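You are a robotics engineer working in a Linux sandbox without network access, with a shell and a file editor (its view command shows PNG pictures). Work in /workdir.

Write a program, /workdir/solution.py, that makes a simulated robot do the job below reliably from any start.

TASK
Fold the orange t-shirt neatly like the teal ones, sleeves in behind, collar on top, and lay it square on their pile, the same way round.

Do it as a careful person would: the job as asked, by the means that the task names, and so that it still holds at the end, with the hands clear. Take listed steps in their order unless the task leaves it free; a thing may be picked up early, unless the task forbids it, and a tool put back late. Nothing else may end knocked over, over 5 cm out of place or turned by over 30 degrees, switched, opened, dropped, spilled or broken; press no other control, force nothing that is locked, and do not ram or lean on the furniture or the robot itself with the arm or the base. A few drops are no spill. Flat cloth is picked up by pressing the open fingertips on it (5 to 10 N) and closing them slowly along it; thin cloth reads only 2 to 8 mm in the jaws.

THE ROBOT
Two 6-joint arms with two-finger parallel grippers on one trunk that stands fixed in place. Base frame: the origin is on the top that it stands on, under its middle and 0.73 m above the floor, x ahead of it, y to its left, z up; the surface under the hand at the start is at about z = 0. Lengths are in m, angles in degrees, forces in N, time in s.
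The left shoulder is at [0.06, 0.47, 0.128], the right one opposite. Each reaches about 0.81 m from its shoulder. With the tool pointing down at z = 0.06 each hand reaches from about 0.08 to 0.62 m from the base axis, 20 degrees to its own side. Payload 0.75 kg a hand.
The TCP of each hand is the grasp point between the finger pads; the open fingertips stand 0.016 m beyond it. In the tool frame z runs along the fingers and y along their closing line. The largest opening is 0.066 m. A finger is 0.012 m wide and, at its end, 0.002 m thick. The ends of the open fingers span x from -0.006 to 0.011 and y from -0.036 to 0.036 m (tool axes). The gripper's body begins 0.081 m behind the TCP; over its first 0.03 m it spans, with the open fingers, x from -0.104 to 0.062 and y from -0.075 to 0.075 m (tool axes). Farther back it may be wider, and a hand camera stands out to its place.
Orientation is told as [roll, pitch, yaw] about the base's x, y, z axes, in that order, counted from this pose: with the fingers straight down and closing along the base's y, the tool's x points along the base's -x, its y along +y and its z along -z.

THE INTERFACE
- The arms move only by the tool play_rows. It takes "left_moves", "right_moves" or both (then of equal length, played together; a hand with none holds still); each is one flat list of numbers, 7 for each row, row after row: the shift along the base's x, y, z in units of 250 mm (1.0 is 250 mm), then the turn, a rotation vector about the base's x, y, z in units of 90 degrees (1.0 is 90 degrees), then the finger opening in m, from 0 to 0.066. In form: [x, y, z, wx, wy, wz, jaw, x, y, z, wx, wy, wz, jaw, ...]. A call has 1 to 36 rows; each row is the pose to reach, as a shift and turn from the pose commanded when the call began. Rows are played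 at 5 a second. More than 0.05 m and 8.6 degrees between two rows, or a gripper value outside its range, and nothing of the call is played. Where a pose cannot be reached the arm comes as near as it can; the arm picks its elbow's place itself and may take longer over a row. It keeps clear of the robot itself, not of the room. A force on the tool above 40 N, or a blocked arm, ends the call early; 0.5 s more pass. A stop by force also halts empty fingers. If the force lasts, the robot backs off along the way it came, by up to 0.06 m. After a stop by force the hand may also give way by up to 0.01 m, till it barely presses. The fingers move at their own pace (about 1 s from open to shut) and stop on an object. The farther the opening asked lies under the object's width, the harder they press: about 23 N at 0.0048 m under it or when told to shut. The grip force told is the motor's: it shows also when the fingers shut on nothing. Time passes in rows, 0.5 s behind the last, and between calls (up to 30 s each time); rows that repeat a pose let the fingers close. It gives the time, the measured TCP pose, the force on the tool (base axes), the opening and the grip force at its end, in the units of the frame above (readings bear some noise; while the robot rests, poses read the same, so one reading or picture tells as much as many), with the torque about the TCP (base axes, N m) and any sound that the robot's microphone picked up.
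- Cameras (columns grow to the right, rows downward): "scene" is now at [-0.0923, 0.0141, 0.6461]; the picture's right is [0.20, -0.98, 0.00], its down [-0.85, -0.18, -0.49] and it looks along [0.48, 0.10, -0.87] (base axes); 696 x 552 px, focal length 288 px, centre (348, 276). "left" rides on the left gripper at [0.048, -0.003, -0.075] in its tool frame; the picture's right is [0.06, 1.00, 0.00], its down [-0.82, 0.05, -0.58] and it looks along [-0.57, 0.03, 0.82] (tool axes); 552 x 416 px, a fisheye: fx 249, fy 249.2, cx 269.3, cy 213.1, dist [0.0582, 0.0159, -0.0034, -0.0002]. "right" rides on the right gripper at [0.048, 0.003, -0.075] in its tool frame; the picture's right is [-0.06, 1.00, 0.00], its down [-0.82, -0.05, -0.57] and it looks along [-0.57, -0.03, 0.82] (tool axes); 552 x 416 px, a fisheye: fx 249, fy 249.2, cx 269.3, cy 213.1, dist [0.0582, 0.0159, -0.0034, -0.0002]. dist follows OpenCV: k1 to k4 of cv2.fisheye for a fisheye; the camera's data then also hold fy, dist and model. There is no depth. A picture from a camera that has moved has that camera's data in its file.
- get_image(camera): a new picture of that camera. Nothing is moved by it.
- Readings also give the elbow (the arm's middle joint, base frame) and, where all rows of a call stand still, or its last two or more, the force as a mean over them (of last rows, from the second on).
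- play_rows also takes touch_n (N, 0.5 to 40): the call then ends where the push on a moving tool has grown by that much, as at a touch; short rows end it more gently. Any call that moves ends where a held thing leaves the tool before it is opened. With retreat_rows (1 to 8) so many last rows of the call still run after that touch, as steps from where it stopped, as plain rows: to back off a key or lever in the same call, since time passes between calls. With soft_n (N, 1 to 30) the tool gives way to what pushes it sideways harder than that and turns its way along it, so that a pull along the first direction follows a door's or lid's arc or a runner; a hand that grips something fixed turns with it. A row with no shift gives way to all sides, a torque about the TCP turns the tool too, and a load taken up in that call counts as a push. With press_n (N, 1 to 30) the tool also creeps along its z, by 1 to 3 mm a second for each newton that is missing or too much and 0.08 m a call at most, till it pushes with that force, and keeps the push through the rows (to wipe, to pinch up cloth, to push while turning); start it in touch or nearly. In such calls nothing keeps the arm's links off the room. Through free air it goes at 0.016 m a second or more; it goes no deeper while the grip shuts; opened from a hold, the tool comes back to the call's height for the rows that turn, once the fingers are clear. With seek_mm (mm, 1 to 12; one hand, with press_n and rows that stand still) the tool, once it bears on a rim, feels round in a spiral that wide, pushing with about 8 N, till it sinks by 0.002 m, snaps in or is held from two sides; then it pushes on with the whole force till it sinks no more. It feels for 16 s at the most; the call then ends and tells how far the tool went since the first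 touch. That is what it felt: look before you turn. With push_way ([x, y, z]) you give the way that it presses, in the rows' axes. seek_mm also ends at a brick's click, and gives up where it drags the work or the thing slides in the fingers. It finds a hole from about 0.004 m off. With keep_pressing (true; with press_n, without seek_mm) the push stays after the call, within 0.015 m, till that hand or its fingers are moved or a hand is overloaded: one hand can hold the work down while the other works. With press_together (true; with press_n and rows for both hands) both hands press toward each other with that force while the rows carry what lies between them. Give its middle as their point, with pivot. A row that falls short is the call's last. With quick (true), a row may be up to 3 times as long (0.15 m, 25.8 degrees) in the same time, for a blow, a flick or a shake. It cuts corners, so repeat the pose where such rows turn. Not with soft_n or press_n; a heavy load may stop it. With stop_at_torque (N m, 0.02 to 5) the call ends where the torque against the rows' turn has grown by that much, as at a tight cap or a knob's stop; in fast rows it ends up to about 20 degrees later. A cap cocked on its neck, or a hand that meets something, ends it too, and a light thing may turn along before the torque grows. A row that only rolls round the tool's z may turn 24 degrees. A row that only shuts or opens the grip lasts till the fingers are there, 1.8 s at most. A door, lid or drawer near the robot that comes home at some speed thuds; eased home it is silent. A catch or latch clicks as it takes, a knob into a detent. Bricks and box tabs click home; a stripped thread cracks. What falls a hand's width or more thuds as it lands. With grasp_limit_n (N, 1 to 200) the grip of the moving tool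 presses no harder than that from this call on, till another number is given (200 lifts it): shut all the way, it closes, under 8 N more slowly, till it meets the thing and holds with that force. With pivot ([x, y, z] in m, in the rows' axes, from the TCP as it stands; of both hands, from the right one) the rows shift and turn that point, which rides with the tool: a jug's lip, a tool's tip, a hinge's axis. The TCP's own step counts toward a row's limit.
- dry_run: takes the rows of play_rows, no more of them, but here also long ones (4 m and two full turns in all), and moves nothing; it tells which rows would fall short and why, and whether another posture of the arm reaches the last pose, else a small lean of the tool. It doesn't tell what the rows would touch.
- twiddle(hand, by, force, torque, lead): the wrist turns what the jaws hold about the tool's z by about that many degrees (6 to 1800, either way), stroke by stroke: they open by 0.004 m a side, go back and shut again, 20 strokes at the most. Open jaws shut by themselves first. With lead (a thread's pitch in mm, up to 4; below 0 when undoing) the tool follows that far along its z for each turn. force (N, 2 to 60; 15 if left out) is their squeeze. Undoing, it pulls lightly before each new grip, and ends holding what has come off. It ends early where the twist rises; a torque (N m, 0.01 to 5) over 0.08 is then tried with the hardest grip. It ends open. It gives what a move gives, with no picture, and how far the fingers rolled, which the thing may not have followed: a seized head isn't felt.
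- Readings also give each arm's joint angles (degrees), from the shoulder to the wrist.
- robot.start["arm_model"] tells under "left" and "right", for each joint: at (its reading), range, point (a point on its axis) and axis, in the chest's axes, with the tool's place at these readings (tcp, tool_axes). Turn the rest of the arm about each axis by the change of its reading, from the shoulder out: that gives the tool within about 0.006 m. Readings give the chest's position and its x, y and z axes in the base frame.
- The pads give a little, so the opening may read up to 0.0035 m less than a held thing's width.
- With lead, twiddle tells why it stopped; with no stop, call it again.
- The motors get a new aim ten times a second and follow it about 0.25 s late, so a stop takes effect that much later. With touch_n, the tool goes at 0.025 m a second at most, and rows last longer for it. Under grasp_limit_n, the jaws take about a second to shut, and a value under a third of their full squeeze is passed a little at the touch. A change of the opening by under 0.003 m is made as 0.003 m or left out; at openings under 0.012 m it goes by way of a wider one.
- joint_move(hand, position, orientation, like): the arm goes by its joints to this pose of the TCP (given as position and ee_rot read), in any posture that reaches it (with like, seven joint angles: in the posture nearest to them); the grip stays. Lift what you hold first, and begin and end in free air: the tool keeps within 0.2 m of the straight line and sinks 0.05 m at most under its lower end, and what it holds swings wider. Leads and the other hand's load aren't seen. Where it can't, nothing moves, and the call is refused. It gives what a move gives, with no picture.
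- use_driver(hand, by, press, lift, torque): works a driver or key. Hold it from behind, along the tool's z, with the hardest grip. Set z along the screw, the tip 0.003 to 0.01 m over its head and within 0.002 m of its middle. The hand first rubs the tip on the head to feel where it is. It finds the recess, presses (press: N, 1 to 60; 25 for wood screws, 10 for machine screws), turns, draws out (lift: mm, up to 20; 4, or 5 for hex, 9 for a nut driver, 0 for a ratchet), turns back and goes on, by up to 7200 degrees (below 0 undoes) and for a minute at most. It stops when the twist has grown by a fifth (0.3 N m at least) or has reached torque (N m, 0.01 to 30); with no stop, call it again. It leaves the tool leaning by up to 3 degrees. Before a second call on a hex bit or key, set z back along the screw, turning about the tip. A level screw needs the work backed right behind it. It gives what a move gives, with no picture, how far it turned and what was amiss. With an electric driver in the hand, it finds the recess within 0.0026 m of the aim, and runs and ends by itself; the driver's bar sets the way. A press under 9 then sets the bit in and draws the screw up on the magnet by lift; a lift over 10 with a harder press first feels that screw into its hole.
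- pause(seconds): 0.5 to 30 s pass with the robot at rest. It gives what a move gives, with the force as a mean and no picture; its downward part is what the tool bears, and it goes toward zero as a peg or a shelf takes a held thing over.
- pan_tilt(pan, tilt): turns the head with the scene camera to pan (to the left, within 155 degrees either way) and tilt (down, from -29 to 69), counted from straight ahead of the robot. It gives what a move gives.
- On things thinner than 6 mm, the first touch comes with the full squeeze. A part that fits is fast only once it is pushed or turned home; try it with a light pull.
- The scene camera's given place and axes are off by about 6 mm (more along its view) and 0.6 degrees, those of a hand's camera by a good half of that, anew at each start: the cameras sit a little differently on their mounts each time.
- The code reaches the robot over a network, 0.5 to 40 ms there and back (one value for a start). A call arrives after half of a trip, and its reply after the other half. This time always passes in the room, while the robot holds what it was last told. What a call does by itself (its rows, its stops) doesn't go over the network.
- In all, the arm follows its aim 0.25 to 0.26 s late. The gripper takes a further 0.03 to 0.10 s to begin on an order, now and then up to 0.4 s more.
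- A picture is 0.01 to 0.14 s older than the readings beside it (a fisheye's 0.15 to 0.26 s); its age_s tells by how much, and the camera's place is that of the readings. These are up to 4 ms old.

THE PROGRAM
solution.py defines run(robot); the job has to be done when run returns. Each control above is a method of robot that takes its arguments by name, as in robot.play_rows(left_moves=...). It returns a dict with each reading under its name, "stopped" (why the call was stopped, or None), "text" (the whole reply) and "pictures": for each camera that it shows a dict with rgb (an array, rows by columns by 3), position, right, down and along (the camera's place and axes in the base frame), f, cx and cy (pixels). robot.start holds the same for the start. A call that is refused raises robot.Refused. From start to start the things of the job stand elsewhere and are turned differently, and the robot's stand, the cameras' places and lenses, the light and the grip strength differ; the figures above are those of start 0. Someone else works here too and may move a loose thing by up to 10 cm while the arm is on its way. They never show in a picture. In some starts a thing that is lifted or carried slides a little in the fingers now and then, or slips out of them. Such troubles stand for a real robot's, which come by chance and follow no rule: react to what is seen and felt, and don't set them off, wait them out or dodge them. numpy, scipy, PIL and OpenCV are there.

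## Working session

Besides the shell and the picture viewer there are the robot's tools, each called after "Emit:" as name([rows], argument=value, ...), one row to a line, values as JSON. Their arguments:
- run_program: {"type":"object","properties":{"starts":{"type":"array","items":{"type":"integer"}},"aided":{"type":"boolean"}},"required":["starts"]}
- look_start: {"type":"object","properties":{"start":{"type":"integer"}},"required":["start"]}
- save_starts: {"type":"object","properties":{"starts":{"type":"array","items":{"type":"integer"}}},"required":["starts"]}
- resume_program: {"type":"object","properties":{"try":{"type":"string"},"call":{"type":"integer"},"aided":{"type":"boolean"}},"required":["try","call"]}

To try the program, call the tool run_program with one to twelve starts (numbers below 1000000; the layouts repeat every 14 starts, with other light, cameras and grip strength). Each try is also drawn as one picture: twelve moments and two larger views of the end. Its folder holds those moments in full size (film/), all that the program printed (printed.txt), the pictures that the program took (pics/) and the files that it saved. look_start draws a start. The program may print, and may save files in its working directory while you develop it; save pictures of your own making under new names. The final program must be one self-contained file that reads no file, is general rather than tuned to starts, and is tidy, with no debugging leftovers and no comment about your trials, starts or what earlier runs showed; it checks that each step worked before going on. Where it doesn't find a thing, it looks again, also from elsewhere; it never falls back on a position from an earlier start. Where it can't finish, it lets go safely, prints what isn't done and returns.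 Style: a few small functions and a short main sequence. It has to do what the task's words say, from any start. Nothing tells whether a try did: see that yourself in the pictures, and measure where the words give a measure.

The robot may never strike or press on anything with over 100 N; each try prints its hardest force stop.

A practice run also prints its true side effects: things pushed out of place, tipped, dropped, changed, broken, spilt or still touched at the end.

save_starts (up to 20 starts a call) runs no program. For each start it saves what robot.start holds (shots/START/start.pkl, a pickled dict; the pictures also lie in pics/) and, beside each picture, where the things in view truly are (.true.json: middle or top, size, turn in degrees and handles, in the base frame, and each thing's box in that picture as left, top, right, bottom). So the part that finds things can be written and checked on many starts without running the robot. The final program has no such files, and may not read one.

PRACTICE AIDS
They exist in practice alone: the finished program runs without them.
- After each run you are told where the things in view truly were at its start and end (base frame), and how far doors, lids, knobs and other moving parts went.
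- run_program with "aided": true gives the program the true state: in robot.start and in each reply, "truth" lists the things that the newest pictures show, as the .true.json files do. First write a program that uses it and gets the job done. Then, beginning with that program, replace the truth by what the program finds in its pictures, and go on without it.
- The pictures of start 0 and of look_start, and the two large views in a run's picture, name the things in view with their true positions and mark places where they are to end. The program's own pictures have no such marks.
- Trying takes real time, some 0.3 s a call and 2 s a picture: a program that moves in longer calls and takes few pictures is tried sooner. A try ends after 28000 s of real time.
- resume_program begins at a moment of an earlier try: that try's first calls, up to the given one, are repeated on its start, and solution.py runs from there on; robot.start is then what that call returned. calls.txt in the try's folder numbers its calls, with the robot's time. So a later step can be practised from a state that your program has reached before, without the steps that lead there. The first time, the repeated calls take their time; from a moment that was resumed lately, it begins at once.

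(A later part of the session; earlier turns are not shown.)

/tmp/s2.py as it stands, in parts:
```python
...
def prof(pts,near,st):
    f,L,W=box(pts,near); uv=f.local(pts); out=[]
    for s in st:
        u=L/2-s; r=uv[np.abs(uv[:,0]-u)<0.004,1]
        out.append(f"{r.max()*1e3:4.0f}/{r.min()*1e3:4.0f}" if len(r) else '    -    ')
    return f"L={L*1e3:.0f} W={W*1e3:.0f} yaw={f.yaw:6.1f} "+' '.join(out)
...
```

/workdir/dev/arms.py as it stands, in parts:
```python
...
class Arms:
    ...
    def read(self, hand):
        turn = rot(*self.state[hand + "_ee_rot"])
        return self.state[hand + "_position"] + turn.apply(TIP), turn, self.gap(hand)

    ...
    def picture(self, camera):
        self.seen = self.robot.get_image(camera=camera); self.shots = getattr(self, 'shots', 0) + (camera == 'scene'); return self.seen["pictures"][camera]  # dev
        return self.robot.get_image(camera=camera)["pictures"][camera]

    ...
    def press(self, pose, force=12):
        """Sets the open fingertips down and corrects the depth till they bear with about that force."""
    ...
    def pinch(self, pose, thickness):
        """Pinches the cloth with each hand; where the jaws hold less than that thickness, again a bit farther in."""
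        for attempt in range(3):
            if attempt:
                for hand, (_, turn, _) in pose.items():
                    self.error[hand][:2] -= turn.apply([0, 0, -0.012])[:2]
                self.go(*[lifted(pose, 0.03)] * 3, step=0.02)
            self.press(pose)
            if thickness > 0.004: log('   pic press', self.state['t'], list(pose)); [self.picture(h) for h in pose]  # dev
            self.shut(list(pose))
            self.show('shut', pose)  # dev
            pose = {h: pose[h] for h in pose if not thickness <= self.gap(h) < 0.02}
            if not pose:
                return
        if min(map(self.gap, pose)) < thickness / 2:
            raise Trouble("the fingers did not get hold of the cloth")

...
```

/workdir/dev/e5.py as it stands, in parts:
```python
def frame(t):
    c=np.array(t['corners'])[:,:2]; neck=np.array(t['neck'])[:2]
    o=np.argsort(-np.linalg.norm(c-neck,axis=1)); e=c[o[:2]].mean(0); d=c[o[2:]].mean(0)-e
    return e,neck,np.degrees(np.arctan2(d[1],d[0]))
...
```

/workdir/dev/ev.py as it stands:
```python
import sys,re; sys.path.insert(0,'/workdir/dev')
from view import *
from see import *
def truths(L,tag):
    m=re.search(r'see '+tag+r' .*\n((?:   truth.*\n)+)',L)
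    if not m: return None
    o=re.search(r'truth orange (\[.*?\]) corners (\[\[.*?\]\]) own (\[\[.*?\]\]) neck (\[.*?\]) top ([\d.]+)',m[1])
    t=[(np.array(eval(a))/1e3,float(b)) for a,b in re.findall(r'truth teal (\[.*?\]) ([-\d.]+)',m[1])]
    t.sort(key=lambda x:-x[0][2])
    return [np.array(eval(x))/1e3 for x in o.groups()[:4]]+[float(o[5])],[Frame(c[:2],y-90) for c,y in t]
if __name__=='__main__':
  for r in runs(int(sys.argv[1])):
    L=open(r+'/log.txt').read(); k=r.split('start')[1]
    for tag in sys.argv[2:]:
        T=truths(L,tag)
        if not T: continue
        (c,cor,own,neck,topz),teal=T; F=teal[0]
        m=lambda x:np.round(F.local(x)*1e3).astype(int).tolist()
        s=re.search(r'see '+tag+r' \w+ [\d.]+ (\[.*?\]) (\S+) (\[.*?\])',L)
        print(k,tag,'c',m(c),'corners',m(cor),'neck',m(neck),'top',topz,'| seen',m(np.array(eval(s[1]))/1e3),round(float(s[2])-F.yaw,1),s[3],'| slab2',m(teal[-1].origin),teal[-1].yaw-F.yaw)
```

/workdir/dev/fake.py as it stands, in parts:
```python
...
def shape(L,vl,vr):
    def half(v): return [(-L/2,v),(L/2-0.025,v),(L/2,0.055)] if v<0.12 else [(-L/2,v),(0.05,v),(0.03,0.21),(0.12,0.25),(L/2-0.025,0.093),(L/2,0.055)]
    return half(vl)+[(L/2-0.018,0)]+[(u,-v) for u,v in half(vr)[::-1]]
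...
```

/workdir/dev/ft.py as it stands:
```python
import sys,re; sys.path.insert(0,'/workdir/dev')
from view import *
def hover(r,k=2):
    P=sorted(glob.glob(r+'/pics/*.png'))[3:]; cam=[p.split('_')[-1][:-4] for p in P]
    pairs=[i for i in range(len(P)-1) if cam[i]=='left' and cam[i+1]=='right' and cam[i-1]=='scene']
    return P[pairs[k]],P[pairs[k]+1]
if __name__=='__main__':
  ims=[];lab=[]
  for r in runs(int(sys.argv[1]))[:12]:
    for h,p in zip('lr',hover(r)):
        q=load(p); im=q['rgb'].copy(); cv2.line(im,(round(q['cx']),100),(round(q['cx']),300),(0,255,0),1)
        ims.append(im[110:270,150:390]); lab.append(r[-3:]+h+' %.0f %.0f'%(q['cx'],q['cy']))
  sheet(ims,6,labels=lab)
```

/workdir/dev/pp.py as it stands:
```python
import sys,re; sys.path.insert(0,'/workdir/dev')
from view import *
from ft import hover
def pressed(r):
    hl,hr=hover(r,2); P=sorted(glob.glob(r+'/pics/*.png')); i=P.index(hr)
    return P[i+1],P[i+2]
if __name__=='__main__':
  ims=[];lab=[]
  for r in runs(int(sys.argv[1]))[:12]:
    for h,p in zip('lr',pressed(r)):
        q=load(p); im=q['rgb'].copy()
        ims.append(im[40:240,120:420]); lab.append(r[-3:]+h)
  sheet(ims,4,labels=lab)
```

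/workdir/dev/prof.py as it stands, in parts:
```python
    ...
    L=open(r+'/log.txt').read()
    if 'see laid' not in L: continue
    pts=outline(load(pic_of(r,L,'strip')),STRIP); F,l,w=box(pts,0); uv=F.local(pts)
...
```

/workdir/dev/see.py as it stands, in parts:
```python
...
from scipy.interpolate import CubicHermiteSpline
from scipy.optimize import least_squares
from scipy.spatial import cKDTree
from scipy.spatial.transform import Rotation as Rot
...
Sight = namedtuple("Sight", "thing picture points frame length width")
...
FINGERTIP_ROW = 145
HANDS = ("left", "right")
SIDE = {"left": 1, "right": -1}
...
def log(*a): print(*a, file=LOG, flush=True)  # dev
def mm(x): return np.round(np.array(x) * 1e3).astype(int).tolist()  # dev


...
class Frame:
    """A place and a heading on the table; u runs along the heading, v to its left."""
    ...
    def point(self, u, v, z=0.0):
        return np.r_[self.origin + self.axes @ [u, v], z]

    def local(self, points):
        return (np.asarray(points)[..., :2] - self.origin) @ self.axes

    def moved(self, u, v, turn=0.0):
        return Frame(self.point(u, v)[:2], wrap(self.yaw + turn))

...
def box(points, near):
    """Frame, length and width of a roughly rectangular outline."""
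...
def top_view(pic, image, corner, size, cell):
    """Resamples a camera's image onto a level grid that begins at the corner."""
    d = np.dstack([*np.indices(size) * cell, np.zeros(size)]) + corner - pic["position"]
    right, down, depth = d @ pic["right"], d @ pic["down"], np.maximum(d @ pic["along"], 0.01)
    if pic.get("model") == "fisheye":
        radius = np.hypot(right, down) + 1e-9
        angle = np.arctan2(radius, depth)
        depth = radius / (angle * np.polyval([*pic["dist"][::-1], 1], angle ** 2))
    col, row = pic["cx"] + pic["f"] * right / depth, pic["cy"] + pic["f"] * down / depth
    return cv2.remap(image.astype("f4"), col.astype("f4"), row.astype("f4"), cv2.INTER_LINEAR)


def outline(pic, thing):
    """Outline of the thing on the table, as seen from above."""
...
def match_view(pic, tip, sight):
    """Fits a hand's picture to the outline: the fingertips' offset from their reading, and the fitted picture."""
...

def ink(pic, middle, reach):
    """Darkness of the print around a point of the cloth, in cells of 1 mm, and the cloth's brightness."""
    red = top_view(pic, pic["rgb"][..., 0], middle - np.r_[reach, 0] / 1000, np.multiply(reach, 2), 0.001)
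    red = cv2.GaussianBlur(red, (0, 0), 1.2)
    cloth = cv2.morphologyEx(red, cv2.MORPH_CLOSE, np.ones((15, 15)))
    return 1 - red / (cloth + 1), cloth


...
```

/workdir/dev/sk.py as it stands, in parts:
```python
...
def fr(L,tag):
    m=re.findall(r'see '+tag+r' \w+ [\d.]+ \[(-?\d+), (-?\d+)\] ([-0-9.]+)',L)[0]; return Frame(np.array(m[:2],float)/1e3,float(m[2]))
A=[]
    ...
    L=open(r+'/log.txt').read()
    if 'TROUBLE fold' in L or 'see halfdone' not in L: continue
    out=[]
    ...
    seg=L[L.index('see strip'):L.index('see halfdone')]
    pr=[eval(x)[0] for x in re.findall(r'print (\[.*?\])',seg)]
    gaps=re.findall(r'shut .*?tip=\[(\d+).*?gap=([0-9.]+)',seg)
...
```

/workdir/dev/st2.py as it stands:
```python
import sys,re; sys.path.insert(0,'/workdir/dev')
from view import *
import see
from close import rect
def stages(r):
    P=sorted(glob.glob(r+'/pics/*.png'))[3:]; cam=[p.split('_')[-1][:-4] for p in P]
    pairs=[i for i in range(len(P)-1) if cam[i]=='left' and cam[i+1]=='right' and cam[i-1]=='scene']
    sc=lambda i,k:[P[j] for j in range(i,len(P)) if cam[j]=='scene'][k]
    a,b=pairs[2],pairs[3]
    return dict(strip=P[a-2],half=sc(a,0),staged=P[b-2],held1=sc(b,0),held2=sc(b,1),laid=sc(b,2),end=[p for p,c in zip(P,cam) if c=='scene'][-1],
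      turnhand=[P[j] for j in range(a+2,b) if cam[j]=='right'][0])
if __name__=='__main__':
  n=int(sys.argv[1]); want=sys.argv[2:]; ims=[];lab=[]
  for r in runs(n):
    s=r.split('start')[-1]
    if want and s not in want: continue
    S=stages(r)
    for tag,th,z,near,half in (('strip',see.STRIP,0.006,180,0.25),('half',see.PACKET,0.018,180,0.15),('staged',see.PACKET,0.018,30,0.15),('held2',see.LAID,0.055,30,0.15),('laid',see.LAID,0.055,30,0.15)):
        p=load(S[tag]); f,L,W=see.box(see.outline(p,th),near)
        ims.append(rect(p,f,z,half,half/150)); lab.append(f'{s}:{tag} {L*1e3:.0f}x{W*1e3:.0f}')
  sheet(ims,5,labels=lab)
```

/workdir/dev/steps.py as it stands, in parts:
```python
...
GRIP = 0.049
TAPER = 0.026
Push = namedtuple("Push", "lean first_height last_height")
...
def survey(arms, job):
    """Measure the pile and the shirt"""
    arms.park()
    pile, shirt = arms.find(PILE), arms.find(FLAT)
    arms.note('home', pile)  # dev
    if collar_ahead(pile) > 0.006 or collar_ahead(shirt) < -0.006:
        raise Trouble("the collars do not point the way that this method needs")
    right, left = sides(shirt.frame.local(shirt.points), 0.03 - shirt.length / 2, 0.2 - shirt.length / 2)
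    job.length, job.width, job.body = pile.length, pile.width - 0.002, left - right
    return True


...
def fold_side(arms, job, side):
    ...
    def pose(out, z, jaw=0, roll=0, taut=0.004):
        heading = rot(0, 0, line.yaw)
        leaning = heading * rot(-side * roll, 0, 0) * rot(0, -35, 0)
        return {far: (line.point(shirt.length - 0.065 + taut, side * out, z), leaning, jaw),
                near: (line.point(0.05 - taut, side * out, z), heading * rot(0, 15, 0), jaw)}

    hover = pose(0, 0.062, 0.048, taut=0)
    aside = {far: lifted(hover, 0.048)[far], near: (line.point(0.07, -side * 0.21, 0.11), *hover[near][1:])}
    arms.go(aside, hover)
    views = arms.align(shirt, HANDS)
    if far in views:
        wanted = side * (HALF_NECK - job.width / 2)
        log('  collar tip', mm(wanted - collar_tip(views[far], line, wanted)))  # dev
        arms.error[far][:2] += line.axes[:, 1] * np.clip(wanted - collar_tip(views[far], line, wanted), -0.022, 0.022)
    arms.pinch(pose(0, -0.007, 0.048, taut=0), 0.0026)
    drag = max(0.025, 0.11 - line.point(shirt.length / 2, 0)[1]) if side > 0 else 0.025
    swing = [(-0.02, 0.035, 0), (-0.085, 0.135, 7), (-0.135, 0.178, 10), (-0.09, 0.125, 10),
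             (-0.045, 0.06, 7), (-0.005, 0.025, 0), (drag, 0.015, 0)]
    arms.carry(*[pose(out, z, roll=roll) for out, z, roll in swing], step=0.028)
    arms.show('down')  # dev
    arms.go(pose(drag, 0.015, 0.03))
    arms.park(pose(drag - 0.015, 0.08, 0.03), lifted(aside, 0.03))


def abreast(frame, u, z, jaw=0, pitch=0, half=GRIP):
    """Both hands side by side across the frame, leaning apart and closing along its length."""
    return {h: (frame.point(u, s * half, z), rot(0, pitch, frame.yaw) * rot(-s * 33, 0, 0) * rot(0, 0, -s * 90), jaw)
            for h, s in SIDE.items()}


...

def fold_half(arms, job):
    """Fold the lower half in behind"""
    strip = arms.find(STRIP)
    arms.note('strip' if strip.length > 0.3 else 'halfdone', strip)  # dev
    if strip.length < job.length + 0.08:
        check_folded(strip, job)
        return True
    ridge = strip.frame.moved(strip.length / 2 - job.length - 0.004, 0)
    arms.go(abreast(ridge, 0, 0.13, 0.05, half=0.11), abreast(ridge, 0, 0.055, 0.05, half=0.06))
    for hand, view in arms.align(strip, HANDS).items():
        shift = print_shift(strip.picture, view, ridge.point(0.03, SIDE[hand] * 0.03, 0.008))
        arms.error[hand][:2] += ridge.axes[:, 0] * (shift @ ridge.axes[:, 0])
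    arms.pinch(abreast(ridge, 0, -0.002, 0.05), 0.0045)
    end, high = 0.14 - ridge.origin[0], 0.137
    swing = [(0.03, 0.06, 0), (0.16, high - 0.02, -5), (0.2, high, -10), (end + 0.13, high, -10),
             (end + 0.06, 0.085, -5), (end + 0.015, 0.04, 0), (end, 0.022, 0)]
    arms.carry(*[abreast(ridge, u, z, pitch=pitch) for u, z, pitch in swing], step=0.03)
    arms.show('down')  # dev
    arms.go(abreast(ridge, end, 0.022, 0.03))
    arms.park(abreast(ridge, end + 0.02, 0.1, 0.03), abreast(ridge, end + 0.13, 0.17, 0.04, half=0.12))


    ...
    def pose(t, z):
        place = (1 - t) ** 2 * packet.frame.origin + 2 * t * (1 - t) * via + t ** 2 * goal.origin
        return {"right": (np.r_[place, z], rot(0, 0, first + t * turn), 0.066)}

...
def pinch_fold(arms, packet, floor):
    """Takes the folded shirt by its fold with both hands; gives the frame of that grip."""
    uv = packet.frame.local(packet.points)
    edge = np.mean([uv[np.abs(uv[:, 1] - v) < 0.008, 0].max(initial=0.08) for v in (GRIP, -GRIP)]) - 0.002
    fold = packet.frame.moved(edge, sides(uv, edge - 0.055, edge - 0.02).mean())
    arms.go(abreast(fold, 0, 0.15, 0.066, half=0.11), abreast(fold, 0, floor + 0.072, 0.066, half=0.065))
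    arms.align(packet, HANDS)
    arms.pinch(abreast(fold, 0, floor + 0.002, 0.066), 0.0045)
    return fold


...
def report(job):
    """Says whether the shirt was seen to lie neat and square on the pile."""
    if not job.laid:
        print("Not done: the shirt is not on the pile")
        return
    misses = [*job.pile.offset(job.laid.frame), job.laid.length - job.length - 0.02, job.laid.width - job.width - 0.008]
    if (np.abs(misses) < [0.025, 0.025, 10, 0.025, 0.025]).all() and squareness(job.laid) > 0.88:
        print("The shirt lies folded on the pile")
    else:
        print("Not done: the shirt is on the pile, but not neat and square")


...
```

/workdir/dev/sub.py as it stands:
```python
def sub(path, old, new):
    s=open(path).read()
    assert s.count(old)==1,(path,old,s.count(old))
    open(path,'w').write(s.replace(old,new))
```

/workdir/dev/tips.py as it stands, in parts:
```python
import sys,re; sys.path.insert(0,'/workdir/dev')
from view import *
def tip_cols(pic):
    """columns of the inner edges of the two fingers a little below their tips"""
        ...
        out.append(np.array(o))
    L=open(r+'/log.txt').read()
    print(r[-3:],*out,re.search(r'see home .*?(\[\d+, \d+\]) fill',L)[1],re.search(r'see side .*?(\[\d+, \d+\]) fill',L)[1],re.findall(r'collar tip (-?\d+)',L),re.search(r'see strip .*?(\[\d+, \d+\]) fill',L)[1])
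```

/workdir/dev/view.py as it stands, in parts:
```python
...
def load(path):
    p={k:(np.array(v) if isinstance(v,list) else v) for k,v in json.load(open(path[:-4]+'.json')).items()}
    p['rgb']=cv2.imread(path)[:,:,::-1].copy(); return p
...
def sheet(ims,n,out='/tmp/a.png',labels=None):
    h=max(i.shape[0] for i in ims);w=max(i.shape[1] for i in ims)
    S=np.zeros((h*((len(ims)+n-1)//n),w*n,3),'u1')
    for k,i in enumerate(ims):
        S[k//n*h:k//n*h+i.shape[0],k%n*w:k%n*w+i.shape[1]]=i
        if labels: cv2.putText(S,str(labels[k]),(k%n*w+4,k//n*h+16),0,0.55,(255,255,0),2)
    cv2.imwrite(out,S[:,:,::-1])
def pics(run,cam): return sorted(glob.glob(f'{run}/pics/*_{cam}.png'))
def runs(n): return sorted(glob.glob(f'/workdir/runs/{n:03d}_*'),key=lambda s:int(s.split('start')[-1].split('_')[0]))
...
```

```bash
cd /workdir && cat > dev/sk2.py <<'E'
import sys,re; sys.path.insert(0,'/workdir/dev')
from view import *
from see import Frame
from ev import truths
from tips import tip_cols
from ft import hover
def fr(L,tag):
    m=re.findall(r'see '+tag+r' \w+ [\d.]+ \[(-?\d+), (-?\d+)\] ([-0-9.]+)',L)[0]; return Frame(np.array(m[:2],float)/1e3,float(m[2]))
def offs(r):
    out=[]
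    for cam in ('left','right'):
        o=[]
        for p in pics(r,cam)[:4]:
            b=tip_cols(load(p)); o.append((b[0][0]+b[1][0])/2)
        out.append(np.median(o))
    return out
A=[]
for n in map(int,sys.argv[1:]):
  for r in runs(n):
    L=open(r+'/log.txt').read()
    if 'TROUBLE' in L or 'see laid' not in L: continue
    out=[]
    for tag in ('strip','halfdone','laid'):
        (c,cor,own,neck,topz),teal=truths(L,tag); F=fr(L,tag); own=np.array(own)
        out.append((F.local(neck)[1]-F.local(own[:2]).mean(0)[1])*1e3*(-1 if tag=='laid' else 1))
    cor=teal[0].local(np.array(cor))*1e3
    seg=L[L.index('see strip'):L.index('see halfdone')]
    pr=[eval(x)[0] for x in re.findall(r'print (\[.*?\])',seg)]
    if len(pr)!=2: continue
    dl,dr=offs(r)
    # drift of the read tips from the aim at the last press
    dd={}
    for h,t,a in re.findall(r'press t=\S+ (l|r) tip=(\[.*?\]) aim=(\[.*?\])',seg): dd[h]=np.subtract(eval(t),eval(a))[0]
    yaw={h:eval(x)[2] for h,x in re.findall(r'press t=\S+ (l|r) .*?rot=(\[.*?\])',seg)}
    A.append([n,out[1]-out[0],out[2]-out[0],(dl+dr)*0.36,pr[0]-pr[1],dd['l']-dd['r'],fr(L,'strip').origin[1]*1e3,out[0],cor[0,1]-cor[3,1],cor[1,1]-cor[2,1]])
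A=np.array(A); np.set_printoptions(precision=2,suppress=True,linewidth=150); print(len(A))
for n in np.unique(A[:,0]): B=A[A[:,0]==n]; print(int(n),len(B),'mean',B[:,1:].mean(0),'\n      sd',B[:,1:].std(0))
for y in (1,2):
    X=np.c_[A[:,3:8],np.ones(len(A))]; q,*_=np.linalg.lstsq(X,A[:,y],rcond=None); e=A[:,y]-X@q
    se=np.sqrt(np.diag(np.linalg.inv(X.T@X))*e.var()*len(A)/(len(A)-X.shape[1]))
    print('coef cam,print,drift,y,h0,1',q,'se',se,'sd',A[:,y].std().round(1),'->',e.std().round(1))
E
python3 dev/sk2.py 20 23 33 35 38
```

```text
51
20 12 mean [ -5.29   5.47  -0.69  -1.25   0.08   5.92   1.91 161.41 180.99] 
      sd [ 9.08 10.35  2.69  5.66  1.5   4.61  6.24  4.45  9.37]
23 12 mean [ -7.9    2.22  -0.95  -0.08   0.17   2.58   4.61 168.07 197.08] 
      sd [15.32 12.48  1.97  4.25  1.72  6.08 11.67  9.09 11.77]
33 12 mean [ -7.01   3.85  -0.85   0.5    0.5    2.83   0.47 163.34 193.26] 
      sd [ 9.75 11.96  2.92  5.27  0.96  3.93  9.07  5.37 12.54]
35 3 mean [ -8.74  -1.42  -0.36   1.33   0.33   8.33   1.76 171.72 211.24] 
      sd [15.86 17.29  1.97  3.3   0.47  7.36  8.47  1.51  8.02]
38 12 mean [-20.55 -12.49  -1.29   2.5    0.     6.83  10.64 160.12 190.03] 
      sd [13.78 18.22  2.68  5.58  2.38  5.27  8.73  7.21 15.15]
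coef cam,print,drift,y,h0,1 [ 0.71 -1.04  2.06 -0.51 -0.3  -5.68] se [0.8  0.39 1.06 0.33 0.18 2.6 ] sd 13.8 -> 11.5
coef cam,print,drift,y,h0,1 [ 1.57 -0.56  3.2  -0.97 -0.36  6.92] se [0.89 0.43 1.17 0.36 0.2  2.87] sd 15.5 -> 12.8
```

```bash
cd /workdir && cat > dev/sk3.py <<'E'
import sys,re,os,pickle; sys.path.insert(0,'/workdir/dev'); os.chdir('/tmp')
from view import *
import see
from see import Frame,Rot,rot
from ev import truths
from tips import tip_cols
from ft import hover
from pp import pressed
from st2 import stages
def fr(L,tag):
    m=re.findall(r'see '+tag+r' \w+ [\d.]+ \[(-?\d+), (-?\d+)\] ([-0-9.]+)',L)[0]; return Frame(np.array(m[:2],float)/1e3,float(m[2]))
def tip_of(p,h):
    s=1 if h=='left' else -1
    T=np.array([[0.06*s,1,0],[-0.82,0.05*s,-0.58],[-0.57,0.03*s,0.82]]); B=np.array([p['right'],p['down'],p['along']])
    R=Rot.align_vectors(B,T)[0]; return p['position']+R.apply([-0.048,0.003*s,0.075+0.016])
def shift(scene,pic,middle,reach,win):
    patch,cloth=see.ink(pic,middle,reach)
    free=cv2.erode((cloth>0.6*np.percentile(cloth,80)).astype('u1'),np.ones((5,5)))
    m=np.nan_to_num(cv2.matchTemplate(see.ink(scene,middle,np.add(reach,win))[0],patch,cv2.TM_CCOEFF_NORMED,mask=free),posinf=0)
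    return np.subtract(np.unravel_index(m.argmax(),m.shape),win),float(m.max()),patch*free
D=[]
for n in map(int,sys.argv[1:]):
  for r in runs(n):
    L=open(r+'/log.txt').read()
    if 'TROUBLE' in L or 'see laid' not in L or 'pic press' not in L: continue
    out=[]
    for tag in ('strip','halfdone','laid'):
        (c,cor,own,neck,topz),teal=truths(L,tag); F=fr(L,tag); own=np.array(own)
        out.append((F.local(neck)[1]-F.local(own[:2]).mean(0)[1])*1e3*(-1 if tag=='laid' else 1))
    seg=L[L.index('see strip'):L.index('see halfdone')]
    if seg.count('pic press')!=1: continue
    S=stages(r); sp=load(S['strip']); pts=see.outline(sp,see.STRIP); strip=see.Sight(see.STRIP,sp,pts,*see.box(pts,0))
    jl=int(re.search(r'see home .*?\[(\d+), \d+\] fill',L)[1])/1e3
    ridge=strip.frame.moved(strip.length/2-jl-0.004,0); d=dict(r=r,out=out,ridge=ridge,sp=sp)
    for i,h in enumerate(('left','right')):
        cam=np.median([np.mean([b[0] for b in tip_cols(load(p))]) for p in pics(r,h)[:4]])
        hp=load(hover(r)[i]); pp=load(pressed(r)[i]); tip=tip_of(hp,h); fit=see.match_view(hp,tip,strip)
        if not fit: break
        q,v=fit; R=Rot.align_vectors([v[a] for a in ('right','down','along')],[hp[a] for a in ('right','down','along')])[0]
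        d[h]=dict(cam=cam,q=q,v=v,R=R,pp=pp,ptip=tip_of(pp,h),htip=tip)
    else: D.append(d)
pickle.dump(D,open('/tmp/D.pkl','wb')); print(len(D))
E
python3 dev/sk3.py 23 33 35 38 && cat > dev/sk4.py <<'E'
import sys,re,os,pickle; sys.path.insert(0,'/workdir/dev'); os.chdir('/tmp')
from view import *
import see
exec(open('/workdir/dev/sk3.py').read().split('def shift')[1].split('D=[]')[0].join(['def shift','']))
D=pickle.load(open('/tmp/D.pkl','rb')); A=[]; ims=[]
for d in D:
    ridge=d['ridge']; row=[]
    for h,s in (('left',1),('right',-1)):
        e=d[h]; 
        s20=shift(d['sp'],e['v'],ridge.point(0.03,s*0.03,0.008),(40,35),(20,10)); s32=shift(d['sp'],e['v'],ridge.point(0.03,s*0.03,0.008),(40,35),(32,10))
        pp=e['pp']; R=e['R']; tip=ridge.point(0,s*0.053,0.001)
        v={**pp,**{a:R.apply(pp[a]) for a in ('right','down','along')}}
        v['position']=tip+R.apply(pp['position']-e['ptip'])-e['cam']*0.00036*v['right']
        sp=shift(d['sp'],v,ridge.point(0.005,s*0.03,0.005),(30,25),(15,15)); ims.append((np.clip(sp[2],0,1)*255).astype('u1')[...,None].repeat(3,2))
        row+=[s20[0][0],s32[0][0],sp[0][0],sp[1],e['cam']]
    o=d['out']; A.append([o[1]-o[0],o[2]-o[0],o[0]]+row)
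    if row[0]!=row[1] or row[5]!=row[6]: print(d['r'][-12:],np.round(A[-1],1))
A=np.array(A); np.set_printoptions(precision=2,suppress=True,linewidth=150)
dp=A[:,5]-A[:,10]; ok=(np.minimum(A[:,6],A[:,11])>0.4)&(abs(dp)<14); print('ok',ok.sum(),len(A),'diff mean/sd',dp[ok].mean(),dp[ok].std(),'scores',np.percentile(A[:,[6,11]],[5,25,50]))
for y in (0,1):
    X=np.c_[dp,A[:,2],np.ones(len(A))][ok]; q,*_=np.linalg.lstsq(X,A[ok,y],rcond=None); e=A[ok,y]-X@q
    print(q,A[ok,y].std().round(1),'->',e.std().round(1))
print(dp[-12:])
E
python3 dev/sk4.py
```

```text
26
038_start150 [ -2.9  20.6  22.6  20.   22.  -15.    0.3 -15.5   5.    5.  -15.    0.4
   3. ]
ok 10 26 diff mean/sd 0.5 5.239274758971894 scores [0.33 0.39 0.43]
[  2.15   0.36 -14.06] 14.0 -> 9.6
[ 3.32  0.54 -3.04] 18.1 -> 8.9
[-14. -11. -17.   4.   0. -24.   0.  -5.   1.  -3.   3.   1.]
```

```bash
cd /workdir && cat > dev/sk5.py <<'E'
import sys,re,os; sys.path.insert(0,'/workdir/dev'); os.chdir('/tmp')
from view import *
from see import Frame
from ev import truths
from pp import pressed
from scipy.ndimage import gaussian_filter1d
def fr(L,tag):
    m=re.findall(r'see '+tag+r' \w+ [\d.]+ \[(-?\d+), (-?\d+)\] ([-0-9.]+)',L)[0]; return Frame(np.array(m[:2],float)/1e3,float(m[2]))
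def measure(pic,r0=172,r1=215):
    red=cv2.GaussianBlur(pic['rgb'][r0:r1,:,0].astype('f4'),(0,0),1.2)
    cloth=cv2.morphologyEx(red,cv2.MORPH_CLOSE,np.ones((15,15)))
    cx=int(pic['cx']); lg=np.log(cloth+10).mean(0); st=np.gradient(gaussian_filter1d(lg,2))
    a=cx-110+np.argmax(st[cx-110:cx-40]); b=cx+40+np.argmin(st[cx+40:cx+110])
    ink=(1-red/(cloth+1)); prof=gaussian_filter1d(np.clip(ink-0.08,0,1).mean(0)*((np.arange(552)>a+8)&(np.arange(552)<b-8)),12)
    c=np.argmax(prof)
    return (c-(a+b)/2)/(b-a)*52,prof.max(),a,b,c
if __name__=='__main__':
  A=[];ims=[];lab=[]
  for n in map(int,sys.argv[1:]):
    for r in runs(n):
      L=open(r+'/log.txt').read()
      if 'TROUBLE fold' in L or 'see halfdone' not in L or 'pic press' not in L: continue
      out=[]
      for tag in ('strip','halfdone','laid'):
        T=truths(L,tag)
        if not T or (tag=='laid' and 'TROUBLE' in L): out.append(np.nan); continue
        (c,cor,own,neck,topz),teal=T; F=fr(L,tag); own=np.array(own)
        out.append((F.local(neck)[1]-F.local(own[:2]).mean(0)[1])*1e3*(-1 if tag=='laid' else 1))
      seg=L[L.index('see strip'):L.index('see halfdone')]
      if seg.count('pic press')!=1: continue
      m=[]
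      for p in pressed(r):
        q=load(p); m.append(measure(q)); im=q['rgb'].copy()
        for x,col in zip(m[-1][2:],((0,255,0),(0,255,0),(255,255,255))): cv2.line(im,(int(x),172),(int(x),215),col,1)
        ims.append(im[140:230,170:370]); lab.append(r[-3:]+' %.0f'%m[-1][0])
      A.append([out[1]-out[0],out[2]-out[0],out[0],m[0][0]+m[1][0],min(m[0][1],m[1][1]),n])
  sheet(ims,6,labels=lab); A=np.array(A); np.set_printoptions(precision=2,suppress=True,linewidth=150)
  print(len(A),A[:,3].mean(),A[:,3].std(),A[:,4].min()); print(A[-12:,3])
  for y in (0,1):
    ok=~np.isnan(A[:,y])
    for cols in ([3],[3,2]):
      X=np.c_[A[:,cols],np.ones(len(A))][ok]; q,*_=np.linalg.lstsq(X,A[ok,y],rcond=None); e=A[ok,y]-X@q
      print(ok.sum(),q,A[ok,y].std().round(1),'->',e.std().round(1))
E
python3 dev/sk5.py 33 35 36 38
```

```text
30 2.0898258085644277 3.622923386537929 0.033534932881593704
[ 8.14  4.09  2.58  4.08  8.12  7.64 -9.41  7.68  3.45  4.68  0.82 -0.26]
30 [-1.35 -9.  ] 12.9 -> 11.9
30 [-1.4  -0.15 -8.17] 12.9 -> 11.8
26 [-2.73  3.52] 16.0 -> 12.8
26 [-2.98 -0.4   6.14] 16.0 -> 12.1
```

View /tmp/a.png

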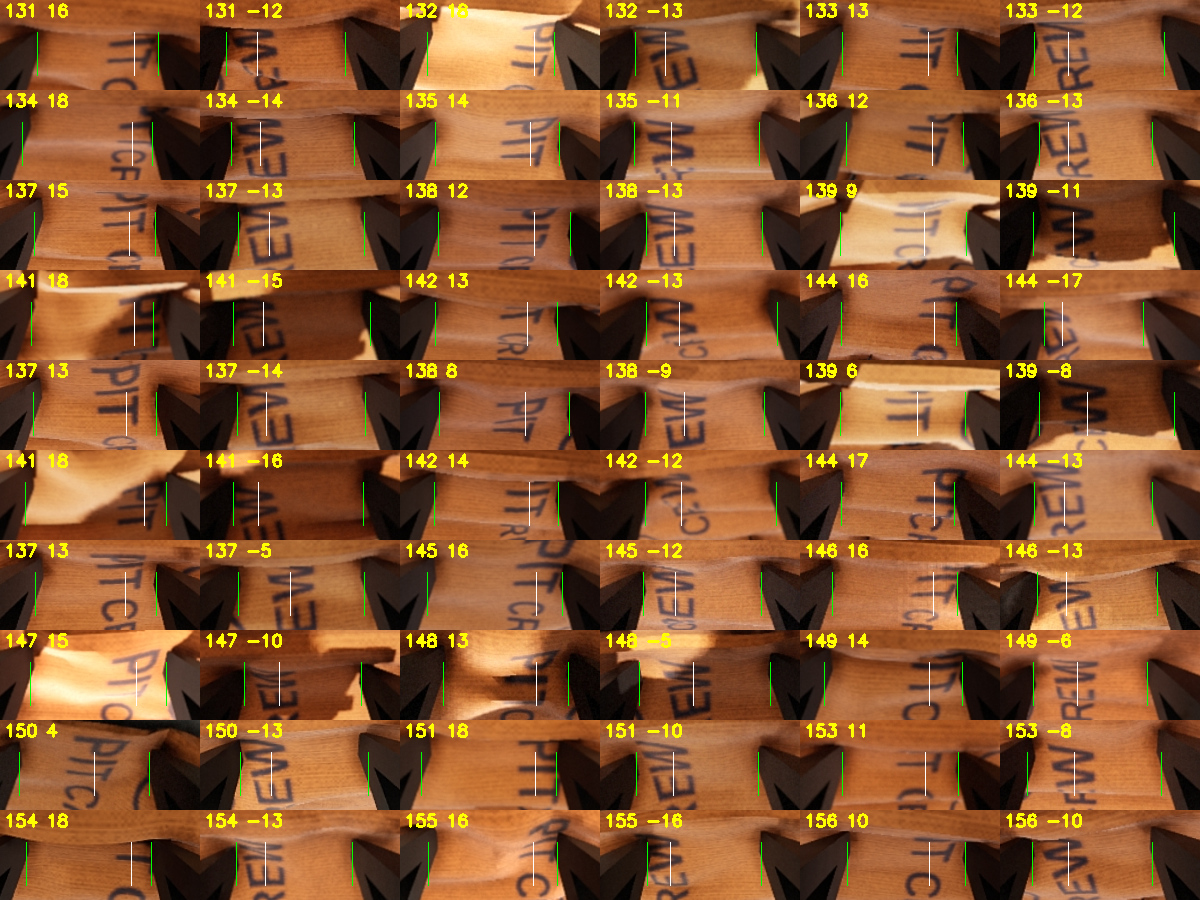

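```bash
cd /workdir && for f in see arms steps; do cp dev/$f.py dev/${f}_038.py; done && python3 - <<'E'
import sys; sys.path.insert(0,'dev')
from sub import sub
S,A,P='dev/see.py','dev/arms.py','dev/steps.py'
sub(S,"from scipy.optimize import least_squares\n","from scipy.ndimage import gaussian_filter1d\nfrom scipy.optimize import least_squares\n")
sub(S,'''def ink(pic, middle, reach):
    """Darkness of the print around a point of the cloth, in cells of 1 mm, and the cloth's brightness."""
    red = top_view(pic, pic["rgb"][..., 0], middle - np.r_[reach, 0] / 1000, np.multiply(reach, 2), 0.001)
    red = cv2.GaussianBlur(red, (0, 0), 1.2)
    cloth = cv2.morphologyEx(red, cv2.MORPH_CLOSE, np.ones((15, 15)))
    return 1 - red / (cloth + 1), cloth
''','''def strokes(red):
    """Darkness of the print's strokes in a picture's red channel, and the cloth's brightness."""
    red = cv2.GaussianBlur(red.astype("f4"), (0, 0), 1.2)
    cloth = cv2.morphologyEx(red, cv2.MORPH_CLOSE, np.ones((15, 15)))
    return 1 - red / (cloth + 1), cloth


def ink(pic, middle, reach):
    """The strokes around a point of the cloth, in cells of 1 mm."""
    return strokes(top_view(pic, pic["rgb"][..., 0], middle - np.r_[reach, 0] / 1000, np.multiply(reach, 2), 0.001))
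''')
s=open(S).read()+'''

def print_offset(pic, opening):
    """How far to the right of the middle between its pressed fingertips a hand sees the print; nan without one."""
    middle = int(pic["cx"])
    dark, cloth = strokes(pic["rgb"][FINGERTIP_ROW + 27:FINGERTIP_ROW + 70, middle - 110:middle + 110, 0])
    rise = np.gradient(gaussian_filter1d(np.log(cloth + 10).mean(0), 2))
    left, right = np.argmax(rise[:70]), 150 + np.argmin(rise[150:])
    band = gaussian_filter1d(np.clip(dark - 0.08, 0, 1).mean(0)[left + 9:right - 8], 12, mode="constant")
    return ((band.argmax() + 9) / (right - left) - 0.5) * opening if band.max() > 0.015 else np.nan
'''
open(S,'w').write(s)
sub(A,'''        """Pinches the cloth with each hand; where the jaws hold less than that thickness, again a bit farther in."""''','''        """Shuts the pressed fingers on the cloth; where they hold less than that thickness, again a bit farther in."""''')
sub(A,'''            self.press(pose)
            if thickness > 0.004: log('   pic press', self.state['t'], list(pose)); [self.picture(h) for h in pose]  # dev
''','''                self.press(pose)
''')
sub(P,'''    arms.pinch(pose(0, -0.007, 0.048, taut=0), 0.0026)
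''','''    grip = pose(0, -0.007, 0.048, taut=0)
    arms.press(grip)
    arms.pinch(grip, 0.0026)
''')
sub(P,'''    arms.pinch(abreast(fold, 0, floor + 0.002, 0.066), 0.0045)
''','''    grip = abreast(fold, 0, floor + 0.002, 0.066)
    arms.press(grip)
    arms.pinch(grip, 0.0045)
''')
sub(P,'''def fold_half(arms, job):
''','''def pinch_ridge(arms, ridge):
    """Takes the strip across its middle, with both hands level by the print so that the fold runs square."""
    grip = abreast(ridge, 0, -0.002, 0.05)
    arms.press(grip)
    for _ in range(2):
        lead = sum(print_offset(arms.picture(hand), 0.052) for hand in HANDS) - 0.001
        log('   pic press lead', round(lead * 1e3, 1))  # dev
        if not 0.002 < abs(lead) < 0.02:
            break
        for hand in HANDS:
            arms.error[hand][:2] -= ridge.axes[:, 0] * SIDE[hand] * lead / 2
        arms.press(grip)
    else: log('   pic press lead', round(sum(print_offset(arms.picture(hand), 0.052) for hand in HANDS) * 1e3 - 1, 1))  # dev
    arms.pinch(grip, 0.0045)


def fold_half(arms, job):
''')
sub(P,"    arms.pinch(abreast(ridge, 0, -0.002, 0.05), 0.0045)\n","    pinch_ridge(arms, ridge)\n")
sub(P,"pile.width - 0.002","pile.width + 0.003")
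sub(P,"TAPER = 0.026","TAPER = 0.027")
sub(P,"job.laid.width - job.width - 0.008]","job.laid.width - job.width]")
E
python3 dev/build.py && python3 dev/fake.py 0 2 && cd /tmp && python3 - <<'E'
import sys; sys.path.insert(0,'/workdir/dev')
from view import *
import see
from pp import pressed
from sk5 import measure
for r in runs(38):
    P=[load(p) for p in pressed(r)]; print(r[-3:],round(sum(see.print_offset(p,0.052) for p in P)*1e3,1),round(sum(measure(p)[0] for p in P),1),end=' | ')
E
sed -n '/def pinch(/,/def carry/p' /workdir/dev/arms.py
```

```text
  home [-1, 0, 0] clearance 0
  home [-17, 0, 0] clearance 16
The shirt lies folded on the pile
0 129
The shirt lies folded on the pile
2 129
145 4.1 4.1 | 146 2.6 2.6 | 147 4.1 4.1 | 148 8.1 8.1 | 149 7.6 7.6 | 150 -9.4 -9.4 | 151 7.7 7.7 | 152 4.4 4.4 | 153 3.4 3.4 | 154 4.7 4.7 | 155 0.8 0.8 | 156 -0.3 -0.3 |     def pinch(self, pose, thickness):
        """Shuts the pressed fingers on the cloth; where they hold less than that thickness, again a bit farther in."""
        for attempt in range(3):
            if attempt:
                for hand, (_, turn, _) in pose.items():
                    self.error[hand][:2] -= turn.apply([0, 0, -0.012])[:2]
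                self.go(*[lifted(pose, 0.03)] * 3, step=0.02)
                self.press(pose)
            self.shut(list(pose))
            self.show('shut', pose)  # dev
            pose = {h: pose[h] for h in pose if not thickness <= self.gap(h) < 0.02}
            if not pose:
                return
        if min(map(self.gap, pose)) < thickness / 2:
            raise Trouble("the fingers did not get hold of the cloth")

    def carry(self, *poses, step):
```

Emit:
run_program(starts=[145,146,147,148,149,150,151,152,153,154,155,156], aided=true)

```text
start 145: the program ran to its end; ended at 151 s after 98 calls; force stops 0; side effects: none; picture: runs/039_start145/film.png
truly, at the start (base frame, m): orange t-shirt middle [0.291, 0.0, 0.002], its own corners (two of the hem, then the upper outer ends) [[0.054, 0.159, 0.002], [0.065, -0.174, 0.002], [0.415, -0.248, 0.003], [0.397, 0.256, 0.003]], the middle of its top edge [0.494, 0.007, 0.002], 100% lying open; folded teal t-shirt middle [0.33, 0.392, 0.031], turned 101.0 degrees; folded teal t-shirt middle [0.331, 0.382, 0.01], turned 99.0 degrees
truly, at the end (base frame, m): orange t-shirt middle [0.35, 0.385, 0.054], its own corners (two of the hem, then the upper outer ends) [[0.257, 0.351, 0.052], [0.257, 0.382, 0.053], [0.328, 0.35, 0.054], [0.303, 0.44, 0.05]], the middle of its top edge [0.241, 0.373, 0.043], 25% lying open; folded teal t-shirt middle [0.335, 0.386, 0.031], turned 97.0 degrees; folded teal t-shirt middle [0.333, 0.38, 0.01], turned 99.0 degrees
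The shirt lies folded on the pile

start 146: the program ran to its end; ended at 151 s after 101 calls; force stops 0; side effects: none; picture: runs/039_start146/film.png
truly, at the start (base frame, m): orange t-shirt middle [0.291, 0.0, 0.002], its own corners (two of the hem, then the upper outer ends) [[0.054, 0.159, 0.002], [0.065, -0.174, 0.002], [0.415, -0.248, 0.003], [0.397, 0.256, 0.003]], the middle of its top edge [0.494, 0.007, 0.002], 100% lying open; folded teal t-shirt middle [0.298, 0.426, 0.031], turned 104.0 degrees; folded teal t-shirt middle [0.299, 0.417, 0.01], turned 101.0 degrees
truly, at the end (base frame, m): orange t-shirt middle [0.336, 0.432, 0.053], its own corners (two of the hem, then the upper outer ends) [[0.238, 0.403, 0.05], [0.237, 0.439, 0.051], [0.285, 0.398, 0.055], [0.273, 0.471, 0.051]], the middle of its top edge [0.235, 0.39, 0.054], 26% lying open; folded teal t-shirt middle [0.322, 0.428, 0.031], turned 98.0 degrees; folded teal t-shirt middle [0.319, 0.42, 0.01], turned 102.0 degrees
The shirt lies folded on the pile

start 147: the program ran to its end; ended at 150 s after 100 calls; force stops 0; side effects: none; picture: runs/039_start147/film.png
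truly, at the start (base frame, m): orange t-shirt middle [0.291, 0.0, 0.002], its own corners (two of the hem, then the upper outer ends) [[0.054, 0.159, 0.002], [0.065, -0.174, 0.002], [0.415, -0.248, 0.003], [0.397, 0.256, 0.003]], the middle of its top edge [0.494, 0.007, 0.002], 100% lying open; folded teal t-shirt middle [0.286, 0.418, 0.031], turned 90.0 degrees; folded teal t-shirt middle [0.287, 0.416, 0.01], turned 88.0 degrees
truly, at the end (base frame, m): orange t-shirt middle [0.31, 0.412, 0.054], its own corners (two of the hem, then the upper outer ends) [[0.209, 0.408, 0.052], [0.236, 0.44, 0.051], [0.287, 0.409, 0.057], [0.275, 0.412, 0.056]], the middle of its top edge [0.21, 0.426, 0.05], 26% lying open; folded teal t-shirt middle [0.306, 0.412, 0.031], turned 87.0 degrees; folded teal t-shirt middle [0.306, 0.416, 0.01], turned 86.0 degrees
The shirt lies folded on the pile

start 148: the program ran to its end; ended at 144 s after 96 calls; force stops 0; side effects: none; picture: runs/039_start148/film.png
truly, at the start (base frame, m): orange t-shirt middle [0.291, 0.0, 0.002], its own corners (two of the hem, then the upper outer ends) [[0.054, 0.159, 0.002], [0.065, -0.174, 0.002], [0.415, -0.248, 0.003], [0.397, 0.256, 0.003]], the middle of its top edge [0.494, 0.007, 0.002], 100% lying open; folded teal t-shirt middle [0.354, 0.435, 0.031], turned 86.0 degrees; folded teal t-shirt middle [0.355, 0.435, 0.01], turned 84.0 degrees
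truly, at the end (base frame, m): orange t-shirt middle [0.375, 0.421, 0.054], its own corners (two of the hem, then the upper outer ends) [[0.274, 0.423, 0.052], [0.284, 0.439, 0.057], [0.341, 0.409, 0.054], [0.339, 0.488, 0.053]], the middle of its top edge [0.266, 0.427, 0.054], 25% lying open; folded teal t-shirt middle [0.363, 0.425, 0.031], turned 81.0 degrees; folded teal t-shirt middle [0.365, 0.431, 0.01], turned 82.0 degrees
The shirt lies folded on the pile

start 149: the program ran to its end; ended at 156 s after 108 calls; force stops 0; side effects: none; picture: runs/039_start149/film.png
truly, at the start (base frame, m): orange t-shirt middle [0.291, 0.0, 0.002], its own corners (two of the hem, then the upper outer ends) [[0.054, 0.159, 0.002], [0.065, -0.174, 0.002], [0.415, -0.248, 0.003], [0.397, 0.256, 0.003]], the middle of its top edge [0.494, 0.007, 0.002], 100% lying open; folded teal t-shirt middle [0.312, 0.388, 0.031], turned 84.0 degrees; folded teal t-shirt middle [0.314, 0.391, 0.01], turned 81.0 degrees
truly, at the end (base frame, m): orange t-shirt middle [0.321, 0.385, 0.054], its own corners (two of the hem, then the upper outer ends) [[0.219, 0.389, 0.056], [0.223, 0.435, 0.051], [0.277, 0.355, 0.055], [0.279, 0.446, 0.054]], the middle of its top edge [0.219, 0.381, 0.058], 26% lying open; folded teal t-shirt middle [0.311, 0.386, 0.031], turned 81.0 degrees; folded teal t-shirt middle [0.311, 0.393, 0.01], turned 81.0 degrees
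The shirt lies folded on the pile

start 150: the program ran to its end; ended at 158 s after 109 calls; force stops 0; side effects: none; picture: runs/039_start150/film.png
truly, at the start (base frame, m): orange t-shirt middle [0.291, 0.0, 0.002], its own corners (two of the hem, then the upper outer ends) [[0.054, 0.159, 0.002], [0.065, -0.174, 0.002], [0.415, -0.248, 0.003], [0.397, 0.256, 0.003]], the middle of its top edge [0.494, 0.007, 0.002], 100% lying open; folded teal t-shirt middle [0.342, 0.417, 0.031], turned 98.0 degrees; folded teal t-shirt middle [0.342, 0.409, 0.01], turned 95.0 degrees
truly, at the end (base frame, m): orange t-shirt middle [0.343, 0.422, 0.054], its own corners (two of the hem, then the upper outer ends) [[0.235, 0.395, 0.054], [0.234, 0.46, 0.052], [0.307, 0.396, 0.056], [0.282, 0.46, 0.05]], the middle of its top edge [0.247, 0.404, 0.052], 28% lying open; folded teal t-shirt middle [0.334, 0.419, 0.031], turned 98.0 degrees; folded teal t-shirt middle [0.331, 0.409, 0.01], turned 98.0 degrees
The shirt lies folded on the pile

start 151: the program ran to its end; ended at 149 s after 105 calls; force stops 0; side effects: none; picture: runs/039_start151/film.png
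truly, at the start (base frame, m): orange t-shirt middle [0.291, 0.0, 0.002], its own corners (two of the hem, then the upper outer ends) [[0.054, 0.159, 0.002], [0.065, -0.174, 0.002], [0.415, -0.248, 0.003], [0.397, 0.256, 0.003]], the middle of its top edge [0.494, 0.007, 0.002], 100% lying open; folded teal t-shirt middle [0.365, 0.432, 0.031], turned 73.0 degrees; folded teal t-shirt middle [0.366, 0.427, 0.01], turned 70.0 degrees
truly, at the end (base frame, m): orange t-shirt middle [0.397, 0.408, 0.054], its own corners (two of the hem, then the upper outer ends) [[0.294, 0.428, 0.055], [0.322, 0.495, 0.049], [0.348, 0.391, 0.054], [0.385, 0.429, 0.046]], the middle of its top edge [0.296, 0.45, 0.05], 27% lying open; folded teal t-shirt middle [0.386, 0.418, 0.031], turned 64.0 degrees; folded teal t-shirt middle [0.388, 0.413, 0.01], turned 65.0 degrees
The shirt lies folded on the pile

start 152: the program ran to its end; ended at 163 s after 112 calls; force stops 0; side effects: none; picture: runs/039_start152/film.png
truly, at the start (base frame, m): orange t-shirt middle [0.291, 0.0, 0.002], its own corners (two of the hem, then the upper outer ends) [[0.054, 0.159, 0.002], [0.065, -0.174, 0.002], [0.415, -0.248, 0.003], [0.397, 0.256, 0.003]], the middle of its top edge [0.494, 0.007, 0.002], 100% lying open; folded teal t-shirt middle [0.311, 0.4, 0.031], turned 72.0 degrees; folded teal t-shirt middle [0.313, 0.395, 0.01], turned 70.0 degrees
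truly, at the end (base frame, m): orange t-shirt middle [0.333, 0.377, 0.054], its own corners (two of the hem, then the upper outer ends) [[0.222, 0.381, 0.052], [0.236, 0.431, 0.053], [0.301, 0.359, 0.054], [0.304, 0.445, 0.051]], the middle of its top edge [0.248, 0.428, 0.052], 26% lying open; folded teal t-shirt middle [0.323, 0.381, 0.031], turned 67.0 degrees; folded teal t-shirt middle [0.324, 0.379, 0.01], turned 67.0 degrees
The shirt lies folded on the pile

start 153: the program ran to its end; ended at 143 s after 98 calls; force stops 0; side effects: none; picture: runs/039_start153/film.png
truly, at the start (base frame, m): orange t-shirt middle [0.291, 0.0, 0.002], its own corners (two of the hem, then the upper outer ends) [[0.054, 0.159, 0.002], [0.065, -0.174, 0.002], [0.415, -0.248, 0.003], [0.397, 0.256, 0.003]], the middle of its top edge [0.494, 0.007, 0.002], 100% lying open; folded teal t-shirt middle [0.356, 0.444, 0.031], turned 73.0 degrees; folded teal t-shirt middle [0.358, 0.44, 0.01], turned 70.0 degrees
truly, at the end (base frame, m): orange t-shirt middle [0.388, 0.428, 0.054], its own corners (two of the hem, then the upper outer ends) [[0.287, 0.463, 0.056], [0.309, 0.488, 0.051], [0.34, 0.42, 0.055], [0.366, 0.479, 0.051]], the middle of its top edge [0.294, 0.469, 0.056], 26% lying open; folded teal t-shirt middle [0.376, 0.434, 0.031], turned 65.0 degrees; folded teal t-shirt middle [0.379, 0.431, 0.01], turned 65.0 degrees
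The shirt lies folded on the pile

start 154: the program ran to its end; ended at 152 s after 103 calls; force stops 0; side effects: none; picture: runs/039_start154/film.png
truly, at the start (base frame, m): orange t-shirt middle [0.291, 0.0, 0.002], its own corners (two of the hem, then the upper outer ends) [[0.054, 0.159, 0.002], [0.065, -0.174, 0.002], [0.415, -0.248, 0.003], [0.397, 0.256, 0.003]], the middle of its top edge [0.494, 0.007, 0.002], 100% lying open; folded teal t-shirt middle [0.311, 0.426, 0.031], turned 71.0 degrees; folded teal t-shirt middle [0.313, 0.42, 0.01], turned 69.0 degrees
truly, at the end (base frame, m): orange t-shirt middle [0.342, 0.411, 0.052], its own corners (two of the hem, then the upper outer ends) [[0.242, 0.41, 0.052], [0.261, 0.463, 0.056], [0.313, 0.397, 0.054], [0.318, 0.477, 0.057]], the middle of its top edge [0.243, 0.46, 0.05], 29% lying open; folded teal t-shirt middle [0.332, 0.423, 0.031], turned 67.0 degrees; folded teal t-shirt middle [0.329, 0.417, 0.01], turned 68.0 degrees
The shirt lies folded on the pile

start 155: the program ran to its end; ended at 152 s after 103 calls; force stops 0; side effects: none; picture: runs/039_start155/film.png
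truly, at the start (base frame, m): orange t-shirt middle [0.291, 0.0, 0.002], its own corners (two of the hem, then the upper outer ends) [[0.054, 0.159, 0.002], [0.065, -0.174, 0.002], [0.415, -0.248, 0.003], [0.397, 0.256, 0.003]], the middle of its top edge [0.494, 0.007, 0.002], 100% lying open; folded teal t-shirt middle [0.305, 0.4, 0.031], turned 111.0 degrees; folded teal t-shirt middle [0.307, 0.396, 0.01], turned 108.0 degrees
truly, at the end (base frame, m): orange t-shirt middle [0.355, 0.401, 0.054], its own corners (two of the hem, then the upper outer ends) [[0.273, 0.378, 0.052], [0.259, 0.401, 0.053], [0.318, 0.358, 0.055], [0.35, 0.366, 0.057]], the middle of its top edge [0.244, 0.385, 0.043], 26% lying open; folded teal t-shirt middle [0.342, 0.405, 0.031], turned 99.0 degrees; folded teal t-shirt middle [0.34, 0.399, 0.01], turned 101.0 degrees
The shirt lies folded on the pile

start 156: the program ran to its end; ended at 155 s after 99 calls; force stops 0; side effects: none; picture: runs/039_start156/film.png
truly, at the start (base frame, m): orange t-shirt middle [0.291, 0.0, 0.002], its own corners (two of the hem, then the upper outer ends) [[0.054, 0.159, 0.002], [0.065, -0.174, 0.002], [0.415, -0.248, 0.003], [0.397, 0.256, 0.003]], the middle of its top edge [0.494, 0.007, 0.002], 100% lying open; folded teal t-shirt middle [0.283, 0.381, 0.031], turned 84.0 degrees; folded teal t-shirt middle [0.285, 0.383, 0.01], turned 81.0 degrees
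truly, at the end (base frame, m): orange t-shirt middle [0.317, 0.382, 0.053], its own corners (two of the hem, then the upper outer ends) [[0.222, 0.39, 0.05], [0.234, 0.405, 0.051], [0.25, 0.381, 0.055], [0.268, 0.436, 0.05]], the middle of its top edge [0.21, 0.375, 0.052], 28% lying open; folded teal t-shirt middle [0.303, 0.386, 0.031], turned 79.0 degrees; folded teal t-shirt middle [0.299, 0.389, 0.01], turned 82.0 degrees
The shirt lies folded on the pile
```

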